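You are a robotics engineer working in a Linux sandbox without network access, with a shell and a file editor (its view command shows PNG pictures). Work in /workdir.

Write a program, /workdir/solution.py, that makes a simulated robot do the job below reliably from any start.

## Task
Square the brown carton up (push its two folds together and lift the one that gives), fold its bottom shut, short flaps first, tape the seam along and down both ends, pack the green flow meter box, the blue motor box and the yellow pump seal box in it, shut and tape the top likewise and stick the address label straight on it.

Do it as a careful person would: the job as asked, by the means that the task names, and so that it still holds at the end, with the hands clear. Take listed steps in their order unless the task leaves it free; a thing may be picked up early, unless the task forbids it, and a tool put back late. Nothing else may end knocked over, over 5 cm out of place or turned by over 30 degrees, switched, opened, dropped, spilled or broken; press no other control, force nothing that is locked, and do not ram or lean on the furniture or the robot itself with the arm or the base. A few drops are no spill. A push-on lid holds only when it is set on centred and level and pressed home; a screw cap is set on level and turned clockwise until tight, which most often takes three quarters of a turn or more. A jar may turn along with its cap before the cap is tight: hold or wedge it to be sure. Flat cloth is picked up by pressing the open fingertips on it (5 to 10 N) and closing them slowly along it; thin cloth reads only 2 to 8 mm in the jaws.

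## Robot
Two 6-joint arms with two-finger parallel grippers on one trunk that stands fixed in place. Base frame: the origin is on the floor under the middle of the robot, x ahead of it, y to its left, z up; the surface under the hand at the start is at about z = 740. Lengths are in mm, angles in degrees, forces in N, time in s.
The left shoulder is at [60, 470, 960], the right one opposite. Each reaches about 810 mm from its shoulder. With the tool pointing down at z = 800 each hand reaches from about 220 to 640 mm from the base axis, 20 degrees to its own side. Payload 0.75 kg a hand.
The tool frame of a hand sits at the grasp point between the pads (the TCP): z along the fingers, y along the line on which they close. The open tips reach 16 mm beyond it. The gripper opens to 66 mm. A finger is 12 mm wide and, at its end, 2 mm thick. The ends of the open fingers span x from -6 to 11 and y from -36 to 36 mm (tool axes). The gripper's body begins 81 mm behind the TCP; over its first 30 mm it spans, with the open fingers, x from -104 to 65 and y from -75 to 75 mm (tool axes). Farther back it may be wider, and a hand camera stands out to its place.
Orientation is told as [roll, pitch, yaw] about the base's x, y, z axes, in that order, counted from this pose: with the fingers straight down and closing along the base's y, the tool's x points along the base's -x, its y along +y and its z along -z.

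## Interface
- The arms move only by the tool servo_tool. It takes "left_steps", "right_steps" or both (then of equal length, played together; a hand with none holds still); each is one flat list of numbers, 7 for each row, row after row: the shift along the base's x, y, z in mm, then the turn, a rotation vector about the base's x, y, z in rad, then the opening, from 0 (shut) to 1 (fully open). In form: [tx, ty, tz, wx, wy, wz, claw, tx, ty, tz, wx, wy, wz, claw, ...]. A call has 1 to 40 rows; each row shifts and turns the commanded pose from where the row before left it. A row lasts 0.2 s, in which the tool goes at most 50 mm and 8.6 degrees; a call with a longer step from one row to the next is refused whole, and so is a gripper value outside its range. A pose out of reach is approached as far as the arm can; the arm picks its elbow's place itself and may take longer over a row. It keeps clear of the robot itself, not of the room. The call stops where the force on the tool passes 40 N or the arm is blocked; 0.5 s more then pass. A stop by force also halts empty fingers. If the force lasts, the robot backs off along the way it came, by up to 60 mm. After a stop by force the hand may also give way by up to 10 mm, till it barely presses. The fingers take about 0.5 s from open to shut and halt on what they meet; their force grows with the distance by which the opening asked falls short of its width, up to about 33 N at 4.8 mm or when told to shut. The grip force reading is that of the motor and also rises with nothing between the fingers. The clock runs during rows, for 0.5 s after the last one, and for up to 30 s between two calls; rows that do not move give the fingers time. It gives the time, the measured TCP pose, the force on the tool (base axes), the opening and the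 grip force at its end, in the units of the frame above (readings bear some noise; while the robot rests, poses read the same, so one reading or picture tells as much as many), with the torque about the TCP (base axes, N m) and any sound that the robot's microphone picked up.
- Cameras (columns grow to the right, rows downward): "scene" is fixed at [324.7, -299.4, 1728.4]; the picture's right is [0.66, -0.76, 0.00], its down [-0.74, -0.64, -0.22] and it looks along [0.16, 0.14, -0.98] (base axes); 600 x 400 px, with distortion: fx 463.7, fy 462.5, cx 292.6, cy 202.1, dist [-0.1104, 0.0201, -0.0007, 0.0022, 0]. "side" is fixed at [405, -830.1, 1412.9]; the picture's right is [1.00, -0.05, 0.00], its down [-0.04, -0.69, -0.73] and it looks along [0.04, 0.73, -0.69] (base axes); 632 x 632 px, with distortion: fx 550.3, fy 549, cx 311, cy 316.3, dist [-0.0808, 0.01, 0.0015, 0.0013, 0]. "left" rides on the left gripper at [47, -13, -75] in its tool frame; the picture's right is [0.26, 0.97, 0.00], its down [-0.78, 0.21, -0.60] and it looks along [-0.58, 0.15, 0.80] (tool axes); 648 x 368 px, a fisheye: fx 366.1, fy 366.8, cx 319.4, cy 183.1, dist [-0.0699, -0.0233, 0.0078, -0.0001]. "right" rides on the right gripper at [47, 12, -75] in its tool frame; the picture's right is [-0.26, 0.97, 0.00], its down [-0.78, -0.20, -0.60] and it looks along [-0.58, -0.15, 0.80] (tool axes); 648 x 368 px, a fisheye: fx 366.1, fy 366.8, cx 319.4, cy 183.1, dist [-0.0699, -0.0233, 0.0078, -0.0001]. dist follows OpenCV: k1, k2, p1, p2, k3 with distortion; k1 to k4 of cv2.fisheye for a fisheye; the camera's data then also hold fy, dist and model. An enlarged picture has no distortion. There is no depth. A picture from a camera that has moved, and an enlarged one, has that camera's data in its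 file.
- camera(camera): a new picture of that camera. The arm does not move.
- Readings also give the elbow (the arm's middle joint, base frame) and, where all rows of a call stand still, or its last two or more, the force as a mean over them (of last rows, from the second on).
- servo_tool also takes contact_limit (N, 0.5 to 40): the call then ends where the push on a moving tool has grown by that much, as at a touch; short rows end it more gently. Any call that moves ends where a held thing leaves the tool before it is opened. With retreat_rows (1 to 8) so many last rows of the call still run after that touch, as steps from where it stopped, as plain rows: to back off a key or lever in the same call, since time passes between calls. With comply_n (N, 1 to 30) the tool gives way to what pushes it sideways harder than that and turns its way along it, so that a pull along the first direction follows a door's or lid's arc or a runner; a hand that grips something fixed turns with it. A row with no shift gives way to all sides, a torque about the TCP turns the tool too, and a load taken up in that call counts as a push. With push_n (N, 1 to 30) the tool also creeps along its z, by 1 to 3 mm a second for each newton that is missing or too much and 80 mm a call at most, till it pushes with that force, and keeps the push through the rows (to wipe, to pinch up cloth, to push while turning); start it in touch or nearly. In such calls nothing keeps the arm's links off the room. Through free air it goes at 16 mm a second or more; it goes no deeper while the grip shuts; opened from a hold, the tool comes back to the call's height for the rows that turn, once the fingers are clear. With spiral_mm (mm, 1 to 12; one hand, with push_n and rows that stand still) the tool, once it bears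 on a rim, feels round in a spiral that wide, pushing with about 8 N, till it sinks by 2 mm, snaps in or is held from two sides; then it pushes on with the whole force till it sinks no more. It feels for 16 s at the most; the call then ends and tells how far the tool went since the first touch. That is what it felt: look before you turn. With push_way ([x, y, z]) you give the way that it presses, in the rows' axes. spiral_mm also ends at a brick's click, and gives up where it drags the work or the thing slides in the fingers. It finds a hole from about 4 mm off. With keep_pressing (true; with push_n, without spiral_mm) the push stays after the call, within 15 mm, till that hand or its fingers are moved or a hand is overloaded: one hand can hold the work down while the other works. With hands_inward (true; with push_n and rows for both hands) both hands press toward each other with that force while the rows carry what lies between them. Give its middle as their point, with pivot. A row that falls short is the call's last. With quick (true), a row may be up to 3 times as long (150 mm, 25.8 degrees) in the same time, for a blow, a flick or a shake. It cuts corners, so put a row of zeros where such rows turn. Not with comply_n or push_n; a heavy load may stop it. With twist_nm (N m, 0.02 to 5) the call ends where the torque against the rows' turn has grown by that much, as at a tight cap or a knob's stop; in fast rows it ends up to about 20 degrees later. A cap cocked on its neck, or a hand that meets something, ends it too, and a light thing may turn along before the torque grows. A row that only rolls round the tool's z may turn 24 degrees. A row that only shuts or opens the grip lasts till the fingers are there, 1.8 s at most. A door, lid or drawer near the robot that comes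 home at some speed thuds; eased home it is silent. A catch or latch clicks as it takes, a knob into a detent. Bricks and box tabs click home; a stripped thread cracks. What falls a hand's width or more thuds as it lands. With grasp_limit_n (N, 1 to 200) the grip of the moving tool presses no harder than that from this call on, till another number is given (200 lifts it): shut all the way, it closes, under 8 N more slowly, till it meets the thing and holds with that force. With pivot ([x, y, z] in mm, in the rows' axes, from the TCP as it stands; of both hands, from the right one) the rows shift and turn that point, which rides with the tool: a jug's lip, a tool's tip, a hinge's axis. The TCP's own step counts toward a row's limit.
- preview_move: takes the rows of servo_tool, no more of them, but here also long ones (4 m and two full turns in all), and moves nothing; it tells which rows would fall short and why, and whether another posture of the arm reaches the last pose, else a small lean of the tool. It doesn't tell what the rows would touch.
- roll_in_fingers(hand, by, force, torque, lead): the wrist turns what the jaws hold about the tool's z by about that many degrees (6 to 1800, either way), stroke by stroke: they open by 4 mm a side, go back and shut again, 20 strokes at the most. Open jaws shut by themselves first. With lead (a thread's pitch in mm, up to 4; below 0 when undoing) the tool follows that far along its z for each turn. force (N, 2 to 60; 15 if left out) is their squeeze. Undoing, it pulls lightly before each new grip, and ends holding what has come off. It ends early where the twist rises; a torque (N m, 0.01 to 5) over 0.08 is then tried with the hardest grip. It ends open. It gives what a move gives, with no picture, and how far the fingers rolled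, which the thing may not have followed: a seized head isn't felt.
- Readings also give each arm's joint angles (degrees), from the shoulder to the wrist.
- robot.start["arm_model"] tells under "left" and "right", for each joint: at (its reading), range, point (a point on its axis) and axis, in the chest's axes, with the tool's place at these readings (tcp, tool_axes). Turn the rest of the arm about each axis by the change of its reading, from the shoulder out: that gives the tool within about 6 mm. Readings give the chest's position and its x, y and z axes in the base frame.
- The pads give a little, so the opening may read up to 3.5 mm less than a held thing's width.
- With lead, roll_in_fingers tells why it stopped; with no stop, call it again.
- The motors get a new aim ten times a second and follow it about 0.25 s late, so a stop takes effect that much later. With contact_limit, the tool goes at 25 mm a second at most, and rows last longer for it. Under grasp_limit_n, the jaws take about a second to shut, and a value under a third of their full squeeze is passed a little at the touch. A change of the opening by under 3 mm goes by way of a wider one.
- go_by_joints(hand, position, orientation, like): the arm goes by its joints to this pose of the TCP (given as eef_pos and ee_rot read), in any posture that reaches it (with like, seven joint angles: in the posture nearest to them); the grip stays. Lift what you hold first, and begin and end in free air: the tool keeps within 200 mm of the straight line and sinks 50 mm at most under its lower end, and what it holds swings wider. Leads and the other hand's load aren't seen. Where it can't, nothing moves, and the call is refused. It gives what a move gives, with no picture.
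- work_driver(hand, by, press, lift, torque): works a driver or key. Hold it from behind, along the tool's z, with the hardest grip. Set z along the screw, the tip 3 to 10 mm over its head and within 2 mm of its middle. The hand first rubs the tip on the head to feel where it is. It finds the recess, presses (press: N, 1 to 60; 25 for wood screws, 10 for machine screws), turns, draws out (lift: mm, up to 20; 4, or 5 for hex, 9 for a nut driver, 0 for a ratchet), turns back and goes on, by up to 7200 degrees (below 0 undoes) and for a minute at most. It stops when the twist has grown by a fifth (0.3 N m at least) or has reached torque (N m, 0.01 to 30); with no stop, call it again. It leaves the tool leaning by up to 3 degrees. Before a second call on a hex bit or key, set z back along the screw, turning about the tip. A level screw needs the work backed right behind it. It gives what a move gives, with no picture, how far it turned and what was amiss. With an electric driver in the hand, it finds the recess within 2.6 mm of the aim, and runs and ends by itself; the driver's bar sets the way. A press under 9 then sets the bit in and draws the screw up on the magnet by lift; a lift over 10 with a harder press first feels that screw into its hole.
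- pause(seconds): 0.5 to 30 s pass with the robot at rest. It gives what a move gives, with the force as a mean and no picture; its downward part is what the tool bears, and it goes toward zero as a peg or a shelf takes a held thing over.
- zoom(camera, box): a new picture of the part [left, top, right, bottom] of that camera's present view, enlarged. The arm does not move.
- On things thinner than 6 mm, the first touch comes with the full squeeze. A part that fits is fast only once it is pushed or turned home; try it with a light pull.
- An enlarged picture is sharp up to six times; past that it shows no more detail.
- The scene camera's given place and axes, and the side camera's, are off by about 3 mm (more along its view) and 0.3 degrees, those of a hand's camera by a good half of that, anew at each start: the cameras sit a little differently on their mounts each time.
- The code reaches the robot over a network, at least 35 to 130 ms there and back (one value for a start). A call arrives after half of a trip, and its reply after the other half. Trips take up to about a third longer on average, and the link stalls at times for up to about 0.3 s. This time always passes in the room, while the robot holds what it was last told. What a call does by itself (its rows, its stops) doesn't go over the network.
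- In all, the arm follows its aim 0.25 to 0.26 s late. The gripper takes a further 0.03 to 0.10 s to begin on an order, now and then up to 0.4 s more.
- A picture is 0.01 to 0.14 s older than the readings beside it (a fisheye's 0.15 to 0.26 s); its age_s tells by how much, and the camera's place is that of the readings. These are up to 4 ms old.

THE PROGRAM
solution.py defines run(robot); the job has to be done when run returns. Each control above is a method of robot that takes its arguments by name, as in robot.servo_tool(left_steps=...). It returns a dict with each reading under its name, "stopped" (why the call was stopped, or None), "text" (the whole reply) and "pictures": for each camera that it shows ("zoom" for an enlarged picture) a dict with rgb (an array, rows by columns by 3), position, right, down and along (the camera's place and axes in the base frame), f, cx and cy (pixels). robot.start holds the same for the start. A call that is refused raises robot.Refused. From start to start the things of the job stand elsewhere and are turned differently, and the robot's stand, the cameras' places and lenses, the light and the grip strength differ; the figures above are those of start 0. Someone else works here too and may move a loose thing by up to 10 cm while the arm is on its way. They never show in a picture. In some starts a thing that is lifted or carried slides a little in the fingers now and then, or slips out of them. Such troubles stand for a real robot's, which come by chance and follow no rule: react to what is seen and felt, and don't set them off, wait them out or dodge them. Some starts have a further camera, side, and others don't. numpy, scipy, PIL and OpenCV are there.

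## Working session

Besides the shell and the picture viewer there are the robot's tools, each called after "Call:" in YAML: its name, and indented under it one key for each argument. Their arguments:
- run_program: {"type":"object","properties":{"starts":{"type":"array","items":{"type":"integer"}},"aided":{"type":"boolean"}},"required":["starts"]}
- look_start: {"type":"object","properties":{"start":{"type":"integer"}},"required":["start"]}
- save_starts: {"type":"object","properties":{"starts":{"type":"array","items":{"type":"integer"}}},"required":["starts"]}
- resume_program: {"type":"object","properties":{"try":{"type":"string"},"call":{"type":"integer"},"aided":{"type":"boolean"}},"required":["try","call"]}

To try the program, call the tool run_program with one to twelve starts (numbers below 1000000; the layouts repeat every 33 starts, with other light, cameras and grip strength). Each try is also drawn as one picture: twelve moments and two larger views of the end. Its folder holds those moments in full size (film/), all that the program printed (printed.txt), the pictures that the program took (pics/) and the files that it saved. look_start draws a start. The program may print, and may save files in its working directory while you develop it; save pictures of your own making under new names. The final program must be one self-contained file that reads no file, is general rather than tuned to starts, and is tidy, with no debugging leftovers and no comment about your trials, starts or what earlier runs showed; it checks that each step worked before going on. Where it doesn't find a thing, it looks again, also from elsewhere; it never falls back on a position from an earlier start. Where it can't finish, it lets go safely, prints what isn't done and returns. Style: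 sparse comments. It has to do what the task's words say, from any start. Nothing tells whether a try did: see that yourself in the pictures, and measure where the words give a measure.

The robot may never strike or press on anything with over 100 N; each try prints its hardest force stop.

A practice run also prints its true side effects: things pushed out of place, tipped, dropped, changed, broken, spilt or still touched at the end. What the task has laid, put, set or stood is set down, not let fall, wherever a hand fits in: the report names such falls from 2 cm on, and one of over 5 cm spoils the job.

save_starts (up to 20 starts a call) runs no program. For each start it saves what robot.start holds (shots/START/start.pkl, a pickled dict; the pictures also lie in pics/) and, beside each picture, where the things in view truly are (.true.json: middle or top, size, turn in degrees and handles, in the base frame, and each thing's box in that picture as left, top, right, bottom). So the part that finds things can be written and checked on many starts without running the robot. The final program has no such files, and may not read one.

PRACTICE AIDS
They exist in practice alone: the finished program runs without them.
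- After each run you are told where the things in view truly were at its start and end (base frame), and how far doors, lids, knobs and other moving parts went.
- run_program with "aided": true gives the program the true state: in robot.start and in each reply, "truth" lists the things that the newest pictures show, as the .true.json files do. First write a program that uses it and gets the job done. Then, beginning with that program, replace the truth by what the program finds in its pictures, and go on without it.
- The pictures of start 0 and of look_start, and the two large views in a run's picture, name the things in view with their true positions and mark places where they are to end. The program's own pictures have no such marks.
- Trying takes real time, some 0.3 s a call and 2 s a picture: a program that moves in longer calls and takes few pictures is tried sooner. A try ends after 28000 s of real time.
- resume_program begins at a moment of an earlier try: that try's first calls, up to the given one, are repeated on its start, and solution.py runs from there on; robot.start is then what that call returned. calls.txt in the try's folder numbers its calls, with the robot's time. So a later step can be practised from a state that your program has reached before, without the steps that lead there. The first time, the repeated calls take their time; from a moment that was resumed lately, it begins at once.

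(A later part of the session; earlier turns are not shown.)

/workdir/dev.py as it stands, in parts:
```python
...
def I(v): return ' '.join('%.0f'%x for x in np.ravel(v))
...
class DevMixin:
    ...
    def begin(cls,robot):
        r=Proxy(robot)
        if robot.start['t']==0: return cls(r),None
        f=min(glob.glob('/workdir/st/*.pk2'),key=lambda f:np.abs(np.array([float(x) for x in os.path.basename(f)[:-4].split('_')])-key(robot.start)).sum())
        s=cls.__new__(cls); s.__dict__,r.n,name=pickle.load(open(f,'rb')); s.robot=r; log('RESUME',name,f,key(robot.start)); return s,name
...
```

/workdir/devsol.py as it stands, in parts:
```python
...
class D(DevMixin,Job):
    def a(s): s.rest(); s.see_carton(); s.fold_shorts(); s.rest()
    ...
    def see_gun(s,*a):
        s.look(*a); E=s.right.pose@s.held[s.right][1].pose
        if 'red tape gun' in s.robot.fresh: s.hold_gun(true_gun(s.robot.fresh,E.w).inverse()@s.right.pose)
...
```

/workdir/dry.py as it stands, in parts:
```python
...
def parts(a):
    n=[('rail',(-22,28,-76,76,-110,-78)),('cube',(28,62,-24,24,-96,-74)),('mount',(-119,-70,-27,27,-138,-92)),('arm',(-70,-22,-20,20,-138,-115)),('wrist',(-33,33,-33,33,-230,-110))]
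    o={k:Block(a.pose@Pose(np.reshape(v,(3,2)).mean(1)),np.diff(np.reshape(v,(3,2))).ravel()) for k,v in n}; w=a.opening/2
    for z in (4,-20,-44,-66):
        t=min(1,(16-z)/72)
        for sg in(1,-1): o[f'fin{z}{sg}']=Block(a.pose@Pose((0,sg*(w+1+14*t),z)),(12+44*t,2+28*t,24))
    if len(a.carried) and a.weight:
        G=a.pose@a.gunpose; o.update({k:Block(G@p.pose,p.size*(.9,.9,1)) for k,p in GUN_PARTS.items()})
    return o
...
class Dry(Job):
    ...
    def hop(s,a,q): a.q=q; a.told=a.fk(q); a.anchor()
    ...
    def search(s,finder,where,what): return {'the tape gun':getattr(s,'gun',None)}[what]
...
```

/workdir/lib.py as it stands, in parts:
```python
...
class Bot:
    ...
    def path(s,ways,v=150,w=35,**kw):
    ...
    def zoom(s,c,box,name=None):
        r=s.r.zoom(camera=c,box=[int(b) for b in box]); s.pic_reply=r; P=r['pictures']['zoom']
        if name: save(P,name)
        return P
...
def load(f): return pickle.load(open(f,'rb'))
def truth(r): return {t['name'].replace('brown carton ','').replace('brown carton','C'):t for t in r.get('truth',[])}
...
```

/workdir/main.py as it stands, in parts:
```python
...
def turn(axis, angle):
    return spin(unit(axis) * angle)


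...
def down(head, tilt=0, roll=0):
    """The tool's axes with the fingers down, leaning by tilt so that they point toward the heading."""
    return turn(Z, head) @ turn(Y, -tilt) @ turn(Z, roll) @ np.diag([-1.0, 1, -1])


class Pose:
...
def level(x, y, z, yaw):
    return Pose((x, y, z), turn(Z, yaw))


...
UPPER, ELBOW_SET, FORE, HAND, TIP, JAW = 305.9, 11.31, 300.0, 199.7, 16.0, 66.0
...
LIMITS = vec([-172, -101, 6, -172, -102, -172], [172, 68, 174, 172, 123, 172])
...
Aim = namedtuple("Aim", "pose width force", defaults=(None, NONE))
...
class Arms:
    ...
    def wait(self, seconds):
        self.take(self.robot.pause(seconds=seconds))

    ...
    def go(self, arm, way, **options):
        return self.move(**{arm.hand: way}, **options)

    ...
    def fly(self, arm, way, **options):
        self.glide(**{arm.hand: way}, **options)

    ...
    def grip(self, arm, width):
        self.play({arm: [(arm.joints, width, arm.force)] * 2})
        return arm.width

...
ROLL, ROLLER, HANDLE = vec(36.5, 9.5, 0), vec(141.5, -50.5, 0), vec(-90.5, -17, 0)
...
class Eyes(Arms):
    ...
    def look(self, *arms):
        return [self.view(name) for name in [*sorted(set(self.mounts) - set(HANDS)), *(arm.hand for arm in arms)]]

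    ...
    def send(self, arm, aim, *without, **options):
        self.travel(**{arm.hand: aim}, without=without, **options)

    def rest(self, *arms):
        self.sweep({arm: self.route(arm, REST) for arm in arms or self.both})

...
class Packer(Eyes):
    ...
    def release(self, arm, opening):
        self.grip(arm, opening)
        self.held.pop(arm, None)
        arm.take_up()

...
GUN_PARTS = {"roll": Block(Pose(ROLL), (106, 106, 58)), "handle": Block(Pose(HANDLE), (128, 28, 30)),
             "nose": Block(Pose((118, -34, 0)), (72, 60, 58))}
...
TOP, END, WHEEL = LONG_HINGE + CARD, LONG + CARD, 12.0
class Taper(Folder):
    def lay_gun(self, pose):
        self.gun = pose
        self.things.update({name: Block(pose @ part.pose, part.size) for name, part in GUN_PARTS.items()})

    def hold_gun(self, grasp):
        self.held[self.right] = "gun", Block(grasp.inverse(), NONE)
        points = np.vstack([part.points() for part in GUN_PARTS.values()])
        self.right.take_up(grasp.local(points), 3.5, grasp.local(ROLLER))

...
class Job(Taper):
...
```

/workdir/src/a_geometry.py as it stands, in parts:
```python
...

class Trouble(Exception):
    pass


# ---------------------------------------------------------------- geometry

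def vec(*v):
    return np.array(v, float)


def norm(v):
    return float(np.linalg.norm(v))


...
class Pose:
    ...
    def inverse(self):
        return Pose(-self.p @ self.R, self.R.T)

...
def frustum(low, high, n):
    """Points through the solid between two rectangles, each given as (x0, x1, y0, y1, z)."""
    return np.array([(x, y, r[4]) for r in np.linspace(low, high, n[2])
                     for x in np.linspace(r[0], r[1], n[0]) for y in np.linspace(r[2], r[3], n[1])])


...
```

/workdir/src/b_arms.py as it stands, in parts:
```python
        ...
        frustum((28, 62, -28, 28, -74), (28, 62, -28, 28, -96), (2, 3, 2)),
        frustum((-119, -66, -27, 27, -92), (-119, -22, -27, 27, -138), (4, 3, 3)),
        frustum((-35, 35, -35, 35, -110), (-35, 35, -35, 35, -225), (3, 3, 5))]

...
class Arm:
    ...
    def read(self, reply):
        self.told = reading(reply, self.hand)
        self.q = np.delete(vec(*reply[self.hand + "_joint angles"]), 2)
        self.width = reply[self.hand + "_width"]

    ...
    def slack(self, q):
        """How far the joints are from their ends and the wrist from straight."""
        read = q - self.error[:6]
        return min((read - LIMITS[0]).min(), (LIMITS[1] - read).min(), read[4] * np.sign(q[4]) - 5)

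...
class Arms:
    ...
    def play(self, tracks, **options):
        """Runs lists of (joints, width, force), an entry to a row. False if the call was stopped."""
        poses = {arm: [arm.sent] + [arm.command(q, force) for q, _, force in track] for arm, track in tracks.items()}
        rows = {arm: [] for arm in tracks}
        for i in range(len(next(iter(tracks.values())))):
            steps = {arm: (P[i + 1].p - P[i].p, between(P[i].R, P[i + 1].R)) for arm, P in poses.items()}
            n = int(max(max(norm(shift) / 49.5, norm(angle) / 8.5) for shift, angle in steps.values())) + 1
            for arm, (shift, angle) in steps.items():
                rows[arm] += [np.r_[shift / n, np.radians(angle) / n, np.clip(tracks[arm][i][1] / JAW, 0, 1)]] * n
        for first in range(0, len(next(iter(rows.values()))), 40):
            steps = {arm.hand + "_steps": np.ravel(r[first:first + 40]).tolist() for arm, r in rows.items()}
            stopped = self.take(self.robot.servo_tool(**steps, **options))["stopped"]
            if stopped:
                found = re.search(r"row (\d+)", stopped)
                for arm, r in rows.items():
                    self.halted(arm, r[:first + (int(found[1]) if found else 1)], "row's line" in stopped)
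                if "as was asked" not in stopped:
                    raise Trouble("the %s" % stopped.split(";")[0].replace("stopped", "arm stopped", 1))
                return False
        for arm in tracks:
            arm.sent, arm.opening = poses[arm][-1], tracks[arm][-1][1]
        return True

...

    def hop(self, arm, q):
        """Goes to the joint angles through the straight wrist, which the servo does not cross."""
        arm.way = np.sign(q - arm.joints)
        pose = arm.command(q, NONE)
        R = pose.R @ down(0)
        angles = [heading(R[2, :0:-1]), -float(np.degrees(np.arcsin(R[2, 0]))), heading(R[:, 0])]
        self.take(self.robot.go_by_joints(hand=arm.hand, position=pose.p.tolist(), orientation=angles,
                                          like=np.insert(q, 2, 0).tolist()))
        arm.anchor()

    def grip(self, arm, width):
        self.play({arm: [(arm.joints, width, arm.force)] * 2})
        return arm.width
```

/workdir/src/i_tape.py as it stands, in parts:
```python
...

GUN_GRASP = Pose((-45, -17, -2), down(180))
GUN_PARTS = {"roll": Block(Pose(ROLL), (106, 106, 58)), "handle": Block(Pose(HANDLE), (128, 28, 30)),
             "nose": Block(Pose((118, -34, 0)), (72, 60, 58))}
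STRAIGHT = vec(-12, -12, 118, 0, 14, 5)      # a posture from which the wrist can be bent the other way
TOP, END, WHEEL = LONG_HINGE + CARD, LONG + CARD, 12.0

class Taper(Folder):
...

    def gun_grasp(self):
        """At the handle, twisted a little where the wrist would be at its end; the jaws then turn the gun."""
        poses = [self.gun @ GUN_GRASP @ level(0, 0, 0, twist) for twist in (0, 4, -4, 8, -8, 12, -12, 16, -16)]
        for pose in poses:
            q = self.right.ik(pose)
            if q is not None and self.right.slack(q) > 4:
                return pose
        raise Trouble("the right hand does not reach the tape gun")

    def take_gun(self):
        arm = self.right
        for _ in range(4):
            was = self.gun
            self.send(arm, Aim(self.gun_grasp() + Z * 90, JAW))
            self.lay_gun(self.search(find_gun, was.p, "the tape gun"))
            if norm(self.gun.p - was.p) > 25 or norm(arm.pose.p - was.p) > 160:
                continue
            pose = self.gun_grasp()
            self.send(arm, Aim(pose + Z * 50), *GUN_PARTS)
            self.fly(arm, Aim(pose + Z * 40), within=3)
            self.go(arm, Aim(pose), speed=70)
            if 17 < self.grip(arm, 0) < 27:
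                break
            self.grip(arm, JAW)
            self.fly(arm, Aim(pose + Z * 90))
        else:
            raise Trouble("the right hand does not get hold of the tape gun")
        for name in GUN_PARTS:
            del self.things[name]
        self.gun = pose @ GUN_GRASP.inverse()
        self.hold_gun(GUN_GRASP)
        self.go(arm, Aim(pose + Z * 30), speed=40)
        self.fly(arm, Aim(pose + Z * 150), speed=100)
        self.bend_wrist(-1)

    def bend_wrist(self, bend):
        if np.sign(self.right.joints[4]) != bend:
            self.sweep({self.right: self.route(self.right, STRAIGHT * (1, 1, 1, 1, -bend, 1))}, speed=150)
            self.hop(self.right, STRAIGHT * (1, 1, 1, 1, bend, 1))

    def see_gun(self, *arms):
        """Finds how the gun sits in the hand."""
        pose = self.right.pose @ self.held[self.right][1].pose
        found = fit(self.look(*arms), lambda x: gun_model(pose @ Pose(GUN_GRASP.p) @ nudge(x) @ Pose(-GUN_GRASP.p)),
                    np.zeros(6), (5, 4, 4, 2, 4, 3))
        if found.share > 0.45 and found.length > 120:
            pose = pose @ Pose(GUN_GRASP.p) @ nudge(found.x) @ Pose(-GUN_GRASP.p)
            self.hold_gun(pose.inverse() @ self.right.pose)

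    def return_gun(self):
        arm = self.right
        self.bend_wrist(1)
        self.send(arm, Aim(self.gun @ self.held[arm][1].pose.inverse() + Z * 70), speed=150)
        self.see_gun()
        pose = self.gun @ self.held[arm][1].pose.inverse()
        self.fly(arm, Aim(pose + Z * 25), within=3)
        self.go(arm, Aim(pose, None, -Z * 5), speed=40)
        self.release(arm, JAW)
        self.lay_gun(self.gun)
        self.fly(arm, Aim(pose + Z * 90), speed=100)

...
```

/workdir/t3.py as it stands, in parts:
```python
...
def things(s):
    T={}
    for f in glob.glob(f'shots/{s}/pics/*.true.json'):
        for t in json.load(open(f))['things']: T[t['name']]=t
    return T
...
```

View /workdir/v/s.png

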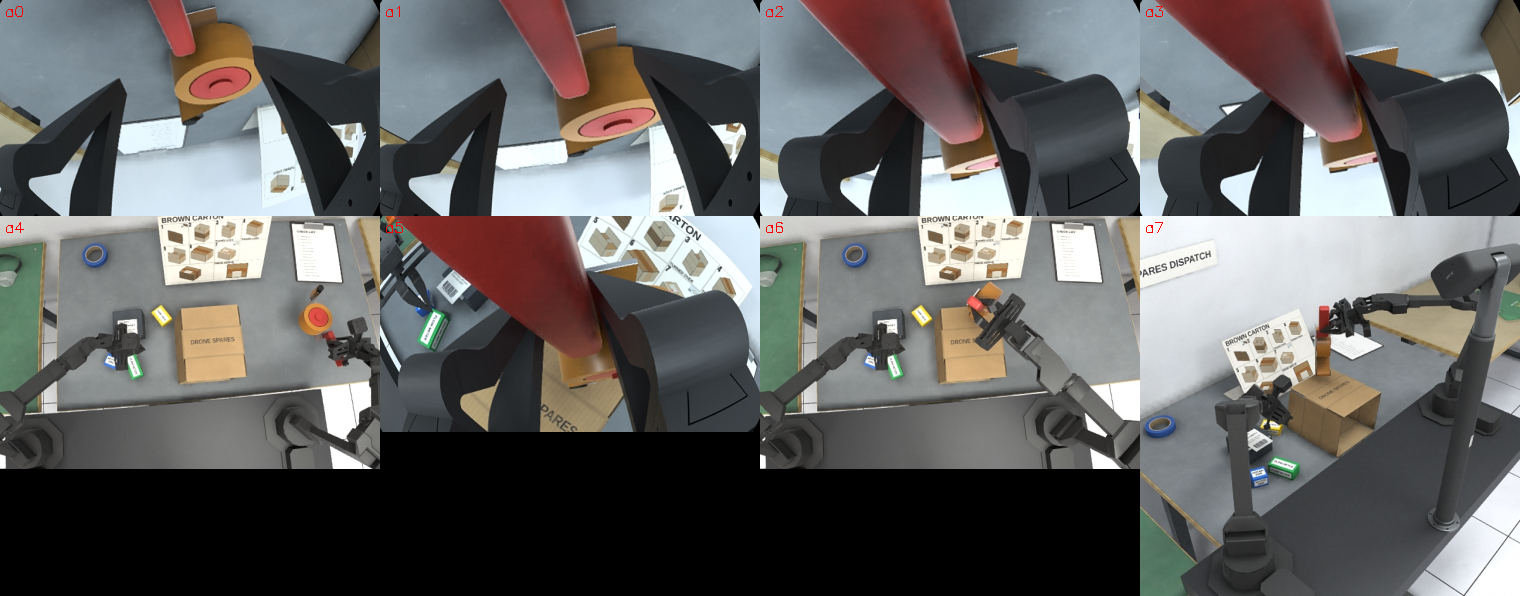

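```bash
cd /workdir
cat > t15.py <<'E'
from dev import *
LAY=pickle.load(open('lay.pkl','rb'))
st=pickle.load(open('shots/27/start.pkl','rb'))
class R: start=st
j=Job(R); a=j.right
def ik(p,b):
    L=LIMITS.copy(); s=a.slack; a.slack=lambda q:1; q=a.ik(p,b); del a.slack; return q
guns=sorted([L['gun'] for L in LAY.values() if L['gun']] if isinstance(LAY,dict) else [L['gun'] for L in LAY if L['gun']],key=lambda g:g.p[1])
for flip in (180,0):
  for g in (25,40):
    GR=Pose((-42,-17,0),down(0,g,flip)); print('flip',flip,'gamma',g)
    for G in guns[::4]+guns[-1:]: print('  pick',I([*G.p[:2],G.yaw]),'|',I(ik(G@GR,1)),'|',I(ik(G@GR,-1)))
    for z in (872,794):
        box=level(400,-125,z,-30)
        for u,w,lean in((150,-50,13),(45,12,15),(-50,12,34),(-120,-50,52),(-220,-20,45)):
            Rr=box.R@turn(Y,-lean)@np.column_stack([-Z,X,-Y]); gun=Pose(box(u,0,TOP+w)-Rr@ROLLER,Rr)
            print('  tape',z,u,'|',I(ik(gun@GR,1)),'|',I(ik(gun@GR,-1)))
E
./py t15.py
```

```text
flip 180 gamma 25
  pick 449 -666 10 | -41 27 119 50 26 85 | -41 27 119 -130 -26 -95
  pick 492 -636 -13 | -27 26 123 38 9 130 | -27 26 123 -142 -9 -50
  pick 399 -616 10 | -40 20 135 67 21 67 | -40 20 135 -113 -21 -113
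  pick 414 -579 17 | -34 20 135 66 21 67 | -34 20 135 -114 -21 -113
  pick 501 -567 10 | -23 26 121 51 17 100 | -23 26 121 -129 -17 -80
  pick 465 -555 -8 | -17 20 134 77 4 95 | -17 20 134 -103 -4 -85
  pick 476 -523 13 | -18 22 129 64 14 89 | -18 22 129 -116 -14 -91
  pick 464 -444 23 | -7 21 133 71 13 82 | -7 21 133 -109 -13 -98
  pick 468 -440 -4 | 5 20 136 -91 4 -81 | 5 20 136 89 -4 99
  tape 872 150 | 20 7 104 77 32 -105 | 20 7 104 -103 -32 75
  tape 872 45 | 36 -7 109 50 21 -72 | 36 -7 109 -130 -21 108
  tape 872 -50 | 70 -10 117 -77 23 48 | 70 -10 117 103 -23 -132
  tape 872 -120 | 93 9 118 -100 52 71 | 93 9 118 80 -52 -109
  tape 872 -220 | 103 11 103 -84 57 60 | 103 11 103 96 -57 -120
  tape 794 150 | 20 14 111 100 31 -131 | 20 14 111 -80 -31 49
  tape 794 45 | 36 -2 119 95 16 -119 | 36 -2 119 -85 -16 61
  tape 794 -50 | 70 -4 127 -113 25 88 | 70 -4 127 67 -25 -92
  tape 794 -120 | 93 19 122 -110 56 88 | 93 19 122 70 -56 -92
  tape 794 -220 | 103 19 109 -93 57 76 | 103 19 109 87 -57 -104
flip 180 gamma 40
  pick 449 -666 10 | -47 29 125 88 33 43 | -47 29 125 -92 -33 -137
  pick 492 -636 -13 | -29 27 132 149 20 17 | -29 27 132 -31 -20 -163
  pick 399 -616 10 | -48 24 140 102 34 25 | -48 24 140 -78 -34 -155
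  pick 414 -579 17 | -42 24 139 100 34 26 | -42 24 139 -80 -34 -154
  pick 501 -567 10 | -27 28 129 113 25 34 | -27 28 129 -67 -25 -146
  pick 465 -555 -8 | -18 23 143 165 26 6 | -18 23 143 -15 -26 -174
  pick 476 -523 13 | -23 25 137 125 27 24 | -23 25 137 -55 -27 -156
  pick 464 -444 23 | -12 24 140 129 28 20 | -12 24 140 -51 -28 -160
  pick 468 -440 -4 | 6 22 144 -166 27 -5 | 6 22 144 14 -27 175
  tape 872 150 | 23 8 94 36 35 -64 | 23 8 94 -144 -35 116
  tape 872 45 | 39 -4 97 11 36 -33 | 39 -4 97 -169 -36 147
  tape 872 -50 | 73 -6 105 -52 42 25 | 73 -6 105 128 -42 -155
  tape 872 -120 | 95 13 106 -78 61 52 | 95 13 106 102 -61 -128
  tape 872 -220 | 103 17 89 -67 69 45 | 103 17 89 113 -69 -135
  tape 794 150 | 23 12 103 53 25 -84 | 23 12 103 -127 -25 96
  tape 794 45 | 39 -2 109 18 22 -41 | 39 -2 109 -162 -22 139
  tape 794 -50 | 73 -2 116 -68 35 46 | 73 -2 116 112 -35 -134
  tape 794 -120 | 95 21 111 -85 59 67 | 95 21 111 95 -59 -113
  tape 794 -220 | 103 22 96 -72 64 58 | 103 22 96 108 -64 -122
flip 0 gamma 25
  pick 449 -666 10 | -41 27 119 50 26 -95 | -41 27 119 -130 -26 85
  pick 492 -636 -13 | -27 26 123 38 9 -50 | -27 26 123 -142 -9 130
  pick 399 -616 10 | -40 20 135 67 21 -113 | -40 20 135 -113 -21 67
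  pick 414 -579 17 | -34 20 135 66 21 -113 | -34 20 135 -114 -21 67
  pick 501 -567 10 | -23 26 121 51 17 -80 | -23 26 121 -129 -17 100
  pick 465 -555 -8 | -17 20 134 77 4 -85 | -17 20 134 -103 -4 95
  pick 476 -523 13 | -18 22 129 64 14 -91 | -18 22 129 -116 -14 89
  pick 464 -444 23 | -7 21 133 71 13 -98 | -7 21 133 -109 -13 82
  pick 468 -440 -4 | 5 20 136 -91 4 99 | 5 20 136 89 -4 -81
  tape 872 150 | 20 7 104 77 32 75 | 20 7 104 -103 -32 -105
  tape 872 45 | 36 -7 109 50 21 108 | 36 -7 109 -130 -21 -72
  tape 872 -50 | 70 -10 117 -77 23 -132 | 70 -10 117 103 -23 48
  tape 872 -120 | 93 9 118 -100 52 -109 | 93 9 118 80 -52 71
  tape 872 -220 | 103 11 103 -84 57 -120 | 103 11 103 96 -57 60
  tape 794 150 | 20 14 111 100 31 49 | 20 14 111 -80 -31 -131
  tape 794 45 | 36 -2 119 95 16 61 | 36 -2 119 -85 -16 -119
  tape 794 -50 | 70 -4 127 -113 25 -92 | 70 -4 127 67 -25 88
  tape 794 -120 | 93 19 122 -110 56 -92 | 93 19 122 70 -56 88
  tape 794 -220 | 103 19 109 -93 57 -104 | 103 19 109 87 -57 76
flip 0 gamma 40
  pick 449 -666 10 | -47 29 125 88 33 -137 | -47 29 125 -92 -33 43
  pick 492 -636 -13 | -29 27 132 149 20 -163 | -29 27 132 -31 -20 17
  pick 399 -616 10 | -48 24 140 102 34 -155 | -48 24 140 -78 -34 25
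  pick 414 -579 17 | -42 24 139 100 34 -154 | -42 24 139 -80 -34 26
  pick 501 -567 10 | -27 28 129 113 25 -146 | -27 28 129 -67 -25 34
  pick 465 -555 -8 | -18 23 143 165 26 -174 | -18 23 143 -15 -26 6
  pick 476 -523 13 | -23 25 137 125 27 -156 | -23 25 137 -55 -27 24
  pick 464 -444 23 | -12 24 140 129 28 -160 | -12 24 140 -51 -28 20
  pick 468 -440 -4 | 6 22 144 -166 27 175 | 6 22 144 14 -27 -5
  tape 872 150 | 23 8 94 36 35 116 | 23 8 94 -144 -35 -64
  tape 872 45 | 39 -4 97 11 36 147 | 39 -4 97 -169 -36 -33
  tape 872 -50 | 73 -6 105 -52 42 -155 | 73 -6 105 128 -42 25
  tape 872 -120 | 95 13 106 -78 61 -128 | 95 13 106 102 -61 52
  tape 872 -220 | 103 17 89 -67 69 -135 | 103 17 89 113 -69 45
  tape 794 150 | 23 12 103 53 25 96 | 23 12 103 -127 -25 -84
  tape 794 45 | 39 -2 109 18 22 139 | 39 -2 109 -162 -22 -41
  tape 794 -50 | 73 -2 116 -68 35 -134 | 73 -2 116 112 -35 46
  tape 794 -120 | 95 21 111 -85 59 -113 | 95 21 111 95 -59 67
  tape 794 -220 | 103 22 96 -72 64 -122 | 103 22 96 108 -64 58
```

```bash
cd /workdir && grep MARK runs/066_start3/log.txt runs/066_start11/log.txt; cat > exp_grip.py <<'E'
import sys; sys.path.insert(0,'/workdir')
from dev import *
class D(DevMixin,Job): pass
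def run(robot):
    s,name=D.begin(robot); a=s.right
    def T(): return s.robot.truth['red tape gun']
    for x,z,g in ((-45,-2,0),(-38,-9,0),(-42,-2,40),(-38,-11,40),(-42,6,40),(-40,-4,48),(-45,-2,0)):
        s.rest(a); s.look(); t=T(); G=level(*t['centre'],t['yaw']); s.lay_gun(G)
        GR=Pose((x,-17,z),down(0,g,180)); P=G@GR
        s.send(a,Aim(P+Z*70,JAW),*GUN_PARTS); s.fly(a,Aim(P+Z*35),within=2); s.go(a,Aim(P),speed=60); w=s.grip(a,0)
        s.hold_gun(GR); o=[]; 
        s.go(a,Aim(P+Z*30),speed=40); o.append(T()['tilt'])
        s.go(a,Aim(P+Z*130),speed=100); o.append(T()['tilt'])
        for i in range(2): s.wait(3); o.append(T()['tilt'])
        if g==40 and z==-2: s.robot.zoom(camera='scene',box=[0,0,600,400]); s.look(a)
        s.go(a,[Aim(P+Z*90),Aim(P+Z*130),Aim(P+Z*90),Aim(P+Z*130)],speed=200); o.append(T()['tilt'])
        print(x,z,g,'w',w,o,'tq',s.robot.last['right_ft_torque'],s.robot.last['right_finger_force'])
        s.go(a,Aim(P+Z*20),speed=60); s.go(a,Aim(P+Z*2),speed=30); s.release(a,JAW); s.fly(a,Aim(P+Z*80))
E
cp exp_grip.py solution.py
```

```text
runs/066_start3/log.txt:MARK survey 48 t 54
runs/066_start3/log.txt:MARK room 83 t 110
runs/066_start3/log.txt:MARK square 119 t 172
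runs/066_start3/log.txt:MARK stand 128 t 193
runs/066_start3/log.txt:MARK shut1 184 t 295
runs/066_start11/log.txt:MARK survey 47 t 56
runs/066_start11/log.txt:MARK room 113 t 158
runs/066_start11/log.txt:MARK square 149 t 221
runs/066_start11/log.txt:MARK stand 158 t 243
runs/066_start11/log.txt:MARK shut1 208 t 328
```

Call:
resume_program:
  try: "066_start3"
  call: 48
  aided: true

```text
start 3: the program ran to its end; ended at 291 s after 124 calls; force stops 0; side effects: none; picture: runs/071_start3/film.png
truly, at the start (base frame, mm): brown carton middle [455.0, -151.0, 742.0], turned -90.0 degrees; green flow meter box middle [321.0, 191.0, 759.0], turned 165.0 degrees; brown carton inside top [410.0, -151.0, 823.0], turned -90.0 degrees; blue motor box middle [414.0, 177.0, 760.0], turned 81.0 degrees; yellow pump seal box middle [555.0, 5.0, 754.0], turned -178.0 degrees; address label middle [518.0, 160.0, 815.0], turned -90.0 degrees; brown carton back wall middle [455.0, -311.0, 751.0], turned to 178.0 degrees (shut 90.0, open 0.0); brown carton back top flap middle [546.0, -311.0, 751.0], turned to 0.0 degrees (shut 90.0, open 0.0); brown carton back bottom flap middle [363.0, -311.0, 751.0], turned to 0.0 degrees (shut 90.0, open 0.0); brown carton right bottom flap middle [367.0, -336.0, 745.0], turned to -0.0 degrees (shut 90.0, open 0.0); brown carton left wall middle [455.0, -126.0, 748.0], turned to 2.0 degrees (shut 90.0, open 0.0); brown carton front top flap middle [546.0, -151.0, 742.0], turned to 0.0 degrees (shut 90.0, open 0.0); brown carton front bottom flap middle [363.0, -151.0, 742.0], turned to 0.0 degrees (shut 90.0, open 0.0); brown carton left top flap middle [542.0, -126.0, 748.0], turned to 0.0 degrees (shut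 90.0, open 0.0); brown carton left bottom flap middle [367.0, -126.0, 748.0], turned to 0.0 degrees (shut 90.0, open 0.0); label feeder middle [551.0, 160.0, 777.0], turned -90.0 degrees
truly, at the end (base frame, mm): brown carton middle [455.0, -151.0, 742.0], turned -90.0 degrees; green flow meter box middle [321.0, 191.0, 759.0], turned 165.0 degrees; brown carton inside top [410.0, -151.0, 823.0], turned -90.0 degrees; blue motor box middle [414.0, 177.0, 760.0], turned 81.0 degrees; yellow pump seal box middle [555.0, 5.0, 754.0], turned -178.0 degrees; address label middle [518.0, 160.0, 815.0], turned -90.0 degrees; red tape gun middle [481.0, -583.0, 769.0], turned 11.0 degrees; brown carton right wall middle [454.0, -336.0, 745.0], turned to 2.0 degrees (shut 90.0, open 0.0); brown carton right bottom flap middle [367.0, -336.0, 745.0], turned to -0.0 degrees (shut 90.0, open 0.0); brown carton right top flap middle [542.0, -336.0, 745.0], turned to -0.0 degrees (shut 90.0, open 0.0); brown carton back wall middle [455.0, -311.0, 751.0], turned to 178.0 degrees (shut 90.0, open 0.0); brown carton back bottom flap middle [363.0, -311.0, 751.0], turned to 0.0 degrees (shut 90.0, open 0.0); brown carton back top flap middle [546.0, -311.0, 751.0], turned to 0.0 degrees (shut 90.0, open 0.0); torn diaphragm middle [370.0, 910.0, 748.0], turned -90.0 degrees; clipboard middle [850.0, -710.0, 749.0], turned -96.0 degrees
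truly, parts that move: brown carton back wall turns from 90 (shut) to 0 (open) degrees: 178 at the start, 178 to 178 on the way, 178 at the end; brown carton back top flap turns from 90 (shut) to 0 (open) degrees: 0 at the start, 0 to 0 on the way, 0 at the end; brown carton back bottom flap turns from 90 (shut) to 0 (open) degrees: 0 at the start, 0 to 0 on the way, 0 at the end; brown carton right bottom flap turns from 90 (shut) to 0 (open) degrees: -0 at the start, -0 to -0 on the way, -0 at the end; brown carton left wall turns from 90 (shut) to 0 (open) degrees: 2 at the start, 2 to 2 on the way, 2 at the end; brown carton front top flap turns from 90 (shut) to 0 (open) degrees: 0 at the start, 0 to 0 on the way, 0 at the end; brown carton front bottom flap turns from 90 (shut) to 0 (open) degrees: 0 at the start, 0 to 0 on the way, 0 at the end; brown carton left top flap turns from 90 (shut) to 0 (open) degrees: 0 at the start, 0 to 0 on the way, 0 at the end
-45 -2 0 w 22.0 [10, 48, 49, 49, 47] tq [-0.07, 0.06, -0.04] 26.8
-38 -9 0 w 22.0 [10, 21, 44, 46, 43] tq [-0.11, 0.14, -0.01] 26.8
-42 -2 40 w 21.6 [10, 13, 13, 13, 13] tq [-0.22, 0.16, -0.07] 26.8
-38 -11 40 w 22.0 [9, 9, 9, 9, 9] tq [-0.23, 0.17, -0.05] 27.2
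-42 6 40 w 21.6 [10, 17, 17, 17, 18] tq [-0.2, 0.15, -0.07] 27.1
-40 -4 48 w 22.0 [6, 6, 6, 6, 6] tq [-0.25, 0.25, -0.12] 27.5
-45 -2 0 w 21.6 [9, 39, 39, 39, 41] tq [-0.08, 0.14, 0.02] 27.1
```

```bash
cd /workdir
python3 - <<'E'
p='src/a_geometry.py'; s=open(p).read()
s=s.replace('''class Trouble(Exception):
    pass
''','''class Trouble(Exception):
    pass


class Slipped(Trouble):
    pass
''')
open(p,'w').write(s)
p='src/b_arms.py'; s=open(p).read()
s=s.replace("        frustum((-119, -66, -27, 27, -92), (-119, -22, -27, 27, -138), (4, 3, 3)),\n",
"        frustum((-107, -54, -27, 27, -93), (-117, -30, -27, 27, -116), (4, 3, 2)),\n        frustum((-100, -30, -27, 27, -126), (-80, -30, -27, 27, -136), (3, 3, 2)),\n")
s=s.replace('''                if "as was asked" not in stopped:
''','''                if "left the tool" in stopped:
                    raise Slipped("a thing slipped out of the fingers")
                if "as was asked" not in stopped:
''')
a=s.index("    def hop(self"); b=s.index("    def grip(self")
s=s[:a]+s[b:]
open(p,'w').write(s)
p='src/i_tape.py'; s=open(p).read()
s=s.replace("GUN_GRASP = Pose((-45, -17, -2), down(180))","GUN_GRASP = Pose((-40, -17, -5), down(0, 47, 180))      # the handle's tail bears against the hand")
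s=s.replace("STRAIGHT = vec(-12, -12, 118, 0, 14, 5)      # a posture from which the wrist can be bent the other way\n","")
a=s.index("    def gun_grasp(self"); b=s.index("    def see_gun(self")
s=s[:a]+'''    def gun_grasp(self):
        """At the handle, twisted a little where the wrist would be at its end; the jaws then turn the gun."""
        for twist in (0, 4, -4, 8, -8, 12, -12, 16, -16):
            pose = self.gun @ Pose(GUN_GRASP.p, turn(Z, twist) @ GUN_GRASP.R)
            way = [self.right.ik(pose + Z * up) for up in (0, 45, 90)]
            if all(q is not None and self.right.slack(q) > 4 and q[3] * way[0][3] > 0 for q in way):
                return pose
        raise Trouble("the right hand does not reach the tape gun")

    def take_gun(self):
        arm = self.right
        for _ in range(5):
            was = self.gun
            self.send(arm, Aim(self.gun_grasp() + Z * 90, JAW))
            self.lay_gun(self.search(find_gun, was.p, "the tape gun"))
            if norm(self.gun.p - was.p) > 25 or norm(arm.pose.p - was.p) > 160:
                continue
            pose = self.gun_grasp()
            self.send(arm, Aim(pose + Z * 50), *GUN_PARTS)
            self.fly(arm, Aim(pose + Z * 40), within=2.5)
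            self.go(arm, Aim(pose), speed=70)
            if 17 < self.grip(arm, 0) < 27:
                self.gun = pose @ GUN_GRASP.inverse()
                self.hold_gun(Pose(GUN_GRASP.p, turn(Y, -4) @ GUN_GRASP.R))
                for name in GUN_PARTS:
                    del self.things[name]
                try:
                    self.go(arm, Aim(pose + Z * 25), speed=40)
                    self.fly(arm, Aim(pose + Z * 90), speed=80)
                    return
                except Slipped:
                    self.lay_gun(self.gun)
            self.release(arm, JAW)
            self.fly(arm, Aim(pose + Z * 90))
            self.rest(arm)
            self.lay_gun(self.search(find_gun, was.p, "the tape gun"))
        raise Trouble("the right hand does not get hold of the tape gun")

'''+s[b:]
s=s.replace("        self.bend_wrist(1)\n","")
open(p,'w').write(s)
p='devsol.py'; s=open(p).read()
s=s.replace("s.look(*a); E=","s.look(*a,s.right); E=")
open(p,'w').write(s)
p='dry.py'; s=open(p).read()
s=s.replace("('mount',(-119,-70,-27,27,-138,-92))","('mount',(-114,-60,-27,27,-132,-94))")
open(p,'w').write(s)
E
./mk; cp devsol.py solution.py; H=1 ./py chk.py 260 2>&1 | tail;  (H=1 N=12 ./py dry.py 0 1 2 3 4 5 6 7 8 9 10 11 12 13 14 15 16 > /tmp/d1.txt &  H=1 N=12 ./py dry.py $(seq 17 32) > /tmp/d2.txt; wait); cat /tmp/d1.txt /tmp/d2.txt | grep -v crease_longs | cut -c1-200 | grep -E "tape|gun|=> [a-np-z]"
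```

```text
t
194.59999999999997
take_gun:1619 {'r-table': -7}
      take_gun:1619 {'r-table': -7}
      tape:1681 {'r-plat': -3}
      take_gun:1619 {'r-table': -7}
      tape:1681 {'r-plat': -3}
      take_gun:1619 {'r-table': -7}
      tape:1681 {'r-plat': -3}
      take_gun:1619 {'r-table': -7}
      tape:1681 {'r-plat': -3}
4 741s 420 -150 -90 2  Ly30>467,152 Lb22>395,224 Rg38>323,134 slider slidelr [10] Rg22>439,-120 Lb22>323,170 [8] Rb30>368,-79 Ly22>323,152 [2] Ry30>392,-182 => sticking the label on: the left hand can
      take_gun:1619 {'r-table': -7}
      tape:1681 {'r-plat': -8}
      tape:1681 {'r-plat': -10}
      tape:1687 {'r-plat': -3}
      take_gun:1619 {'r-table': -7}
      tape:1681 {'r-plat': -3}
      take_gun:1619 {'r-table': -7}
      return_gun:1645 {'r-back': 1}
      tape:1681 {'r-plat': -3}
      take_gun:1619 {'r-table': -7}
      tape:1681 {'r-plat': -3}
      take_gun:1619 {'r-table': -7}
      tape:1681 {'r-plat': -3}
      take_gun:1619 {'r-table': -7}
      tape:1681 {'r-plat': -8}
      tape:1681 {'r-plat': -10}
      tape:1687 {'r-plat': -3}
      take_gun:1619 {'r-table': -7}
      tape:1681 {'r-plat': -3}
      take_gun:1619 {'r-table': -7}
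      tape:1681 {'r-plat': -3}
      take_gun:1619 {'r-table': -7}
      tape:1681 {'r-plat': -3}
      take_gun:1619 {'r-table': -7}
      return_gun:1645 {'r-back': 0}
      tape:1681 {'r-plat': -3}
14 70s 420 -195 -90 22  Ly22>449,116 Rg46>485,8 Lg30>521,62 => making room: no hand can shift the flat carton @ line_up:[1278, 1265]
      take_gun:1619 {'r-table': -7}
      tape:1681 {'r-plat': -3}
      take_gun:1619 {'r-table': -7}
      tape:1681 {'r-plat': -3}
17 132s 420 -150 -90 0  Lg14>431,278 Lb14>485,62 slider slider slider slider slider slider => making room: the flat carton does not come to where it can be opened @ line_up:[1282]
      take_gun:1619 {'r-table': -7}
      tape:1681 {'r-plat': -3}
      take_gun:1619 {'r-table': -7}
      tape:1681 {'r-plat': -3}
      take_gun:1619 {'r-back': -14, 'r-table': -7}
      take_gun:1620 {'r-back': -8}
      return_gun:1644 {'r-back': -10}
      return_gun:1645 {'r-back': -13}
      tape:1681 {'r-plat': -3}
      take_gun:1619 {'r-table': -7}
      tape:1681 {'r-plat': -3}
      take_gun:1619 {'r-table': -7}
      tape:1681 {'r-plat': -3}
      take_gun:1619 {'r-table': -7}
      tape:1681 {'r-plat': -3}
      take_gun:1619 {'r-table': -7}
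      tape:1681 {'r-plat': -3}
      take_gun:1619 {'r-table': -7}
      tape:1681 {'r-plat': -3}
      take_gun:1619 {'r-table': -7}
      tape:1681 {'r-plat': -3}
      take_gun:1619 {'r-table': -7}
      tape:1681 {'r-plat': -3}
      take_gun:1619 {'r-table': -7}
      tape:1681 {'r-plat': -3}
      take_gun:1619 {'r-table': -7}
      tape:1681 {'r-plat': -3}
30 729s 420 -150 -90 0  Ly22>449,152 Rb30>503,44 slidelr Lg22>323,152 [10] Rg22>454,-110 Lb22>323,152 [8] Rb30>383,-69 Ly22>323,152 [2] Ry30>407,-172 => sticking the label on: the left hand cannot rea
      take_gun:1619 {'r-table': -7}
      tape:1681 {'r-plat': -3}
      take_gun:1619 {'r-table': -7}
      tape:1681 {'r-plat': -3}
      take_gun:1619 {'r-table': -7}
      tape:1681 {'r-plat': -3}
```

Call:
resume_program:
  try: "068_start27"
  call: 166
  aided: true

```text
start 27: the program ran to its end; ended at 277 s after 12 calls; force stops 0; side effects: none; picture: runs/072_start27/film.png
truly, at the start (base frame, mm): brown carton middle [480.0, -80.0, 742.0], turned -90.0 degrees; green flow meter box middle [431.0, 215.0, 759.0], turned 76.0 degrees; brown carton inside top [435.0, -80.0, 823.0], turned -90.0 degrees; blue motor box middle [554.0, 81.0, 760.0], turned 123.0 degrees; yellow pump seal box middle [335.0, 253.0, 754.0], turned -42.0 degrees; address label middle [568.0, 210.0, 815.0], turned -90.0 degrees; brown carton left bottom flap middle [393.0, -55.0, 748.0], turned to 0.0 degrees (shut 90.0, open 0.0); brown carton front bottom flap middle [389.0, -80.0, 742.0], turned to 0.0 degrees (shut 90.0, open 0.0); brown carton back bottom flap middle [389.0, -240.0, 751.0], turned to 0.0 degrees (shut 90.0, open 0.0); label feeder middle [601.0, 210.0, 777.0], turned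 -90.0 degrees; brown carton right bottom flap middle [393.0, -265.0, 745.0], turned to -0.0 degrees (shut 90.0, open 0.0); brown carton left wall middle [480.0, -55.0, 748.0], turned to 2.0 degrees (shut 90.0, open 0.0); brown carton back wall middle [480.0, -240.0, 751.0], turned to 178.0 degrees (shut 90.0, open 0.0); brown carton right wall middle [480.0, -265.0, 745.0], turned to 2.0 degrees (shut 90.0, open 0.0); brown carton left top flap middle [567.0, -55.0, 748.0], turned to 0.0 degrees (shut 90.0, open 0.0); brown carton front top flap middle [571.0, -80.0, 742.0], turned to 0.0 degrees (shut 90.0, open 0.0)
truly, at the end (base frame, mm): brown carton middle [444.0, -62.0, 871.0], turned 147.0 degrees; green flow meter box middle [431.0, 215.0, 759.0], turned 76.0 degrees; brown carton inside top [400.0, -130.0, 916.0], turned 147.0 degrees; blue motor box middle [554.0, 81.0, 760.0], turned 123.0 degrees; yellow pump seal box middle [335.0, 253.0, 754.0], turned -42.0 degrees; address label middle [568.0, 210.0, 815.0], turned -90.0 degrees; red tape gun middle [476.0, -605.0, 769.0], turned 30.0 degrees; brown carton left wall middle [488.0, -187.0, 871.0], turned to 88.5 degrees (shut 90.0, open 0.0); brown carton left bottom flap middle [454.0, -164.0, 919.0], turned to 88.3 degrees (shut 90.0, open 0.0); brown carton back bottom flap middle [369.0, -171.0, 948.0], turned to 50.6 degrees (shut 90.0, open 0.0); brown carton back wall middle [352.0, -197.0, 871.0], turned to 91.5 degrees (shut 90.0, open 0.0); brown carton left top flap middle [488.0, -187.0, 784.0], turned to -0.0 degrees (shut 90.0, open 0.0); brown carton back top flap middle [353.0, -196.0, 780.0], turned to 1.6 degrees (shut 90.0, open 0.0); brown carton front bottom flap middle [427.0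, -88.0, 948.0], turned to 50.7 degrees (shut 90.0, open 0.0)
truly, parts that move: brown carton left bottom flap turns from 90 (shut) to 0 (open) degrees: 0 at the start, 0 to 88.3 on the way, 88.3 at the end; brown carton front bottom flap turns from 90 (shut) to 0 (open) degrees: 0 at the start, 0 to 50.7 on the way, 50.7 at the end; brown carton back bottom flap turns from 90 (shut) to 0 (open) degrees: 0 at the start, 0 to 50.6 on the way, 50.6 at the end; brown carton right bottom flap turns from 90 (shut) to 0 (open) degrees: -0 at the start, -0 to -0 on the way, -0 at the end; brown carton left wall turns from 90 (shut) to 0 (open) degrees: 2 at the start, 2 to 88.5 on the way, 88.5 at the end; brown carton back wall turns from 90 (shut) to 0 (open) degrees: 178 at the start, 91.5 to 178 on the way, 91.5 at the end; brown carton right wall turns from 90 (shut) to 0 (open) degrees: 2 at the start, 2 to 2 on the way, 2 at the end; brown carton left top flap turns from 90 (shut) to 0 (open) degrees: 0 at the start, 0 to 0 on the way, -0 at the end
tape1 Slipped('a thing slipped out of the fingers') [1660, 812, 809]
```

```bash
cd /workdir; W=200 ./rl 072 27 '^#|MARK|Err|Trouble' | sed 's/tape:16//' | tail -n +6
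```

```text
#173 271s take_gun:1613 R 464 -540 764 e 1 -1 1 r0 w22 f8 | c 398 -130 871 y147 t90 bb=51 lb=88 lw=88 
#174 272s take_gun:1619 R 464 -540 789 e 0 0 2 r1 w22 f16 | c 398 -130 871 y147 t90 bb=51 lb=88 lw=88 
#175 274s take_gun:1620 R 464 -540 854 e 0 0 1 r0 w22 f12 | c 398 -130 871 y147 t90 bb=51 lb=88 lw=88 
#176 277s 60 R 526 -205 1140 e -29 -309 -101 r160 w0 f9 | c 398 -130 871 y147 t90 bb=51 fb=51 lb=88 lw=88 STOP stopped in row 11 (right hand): the held thing left the tool; the commanded pose i
```

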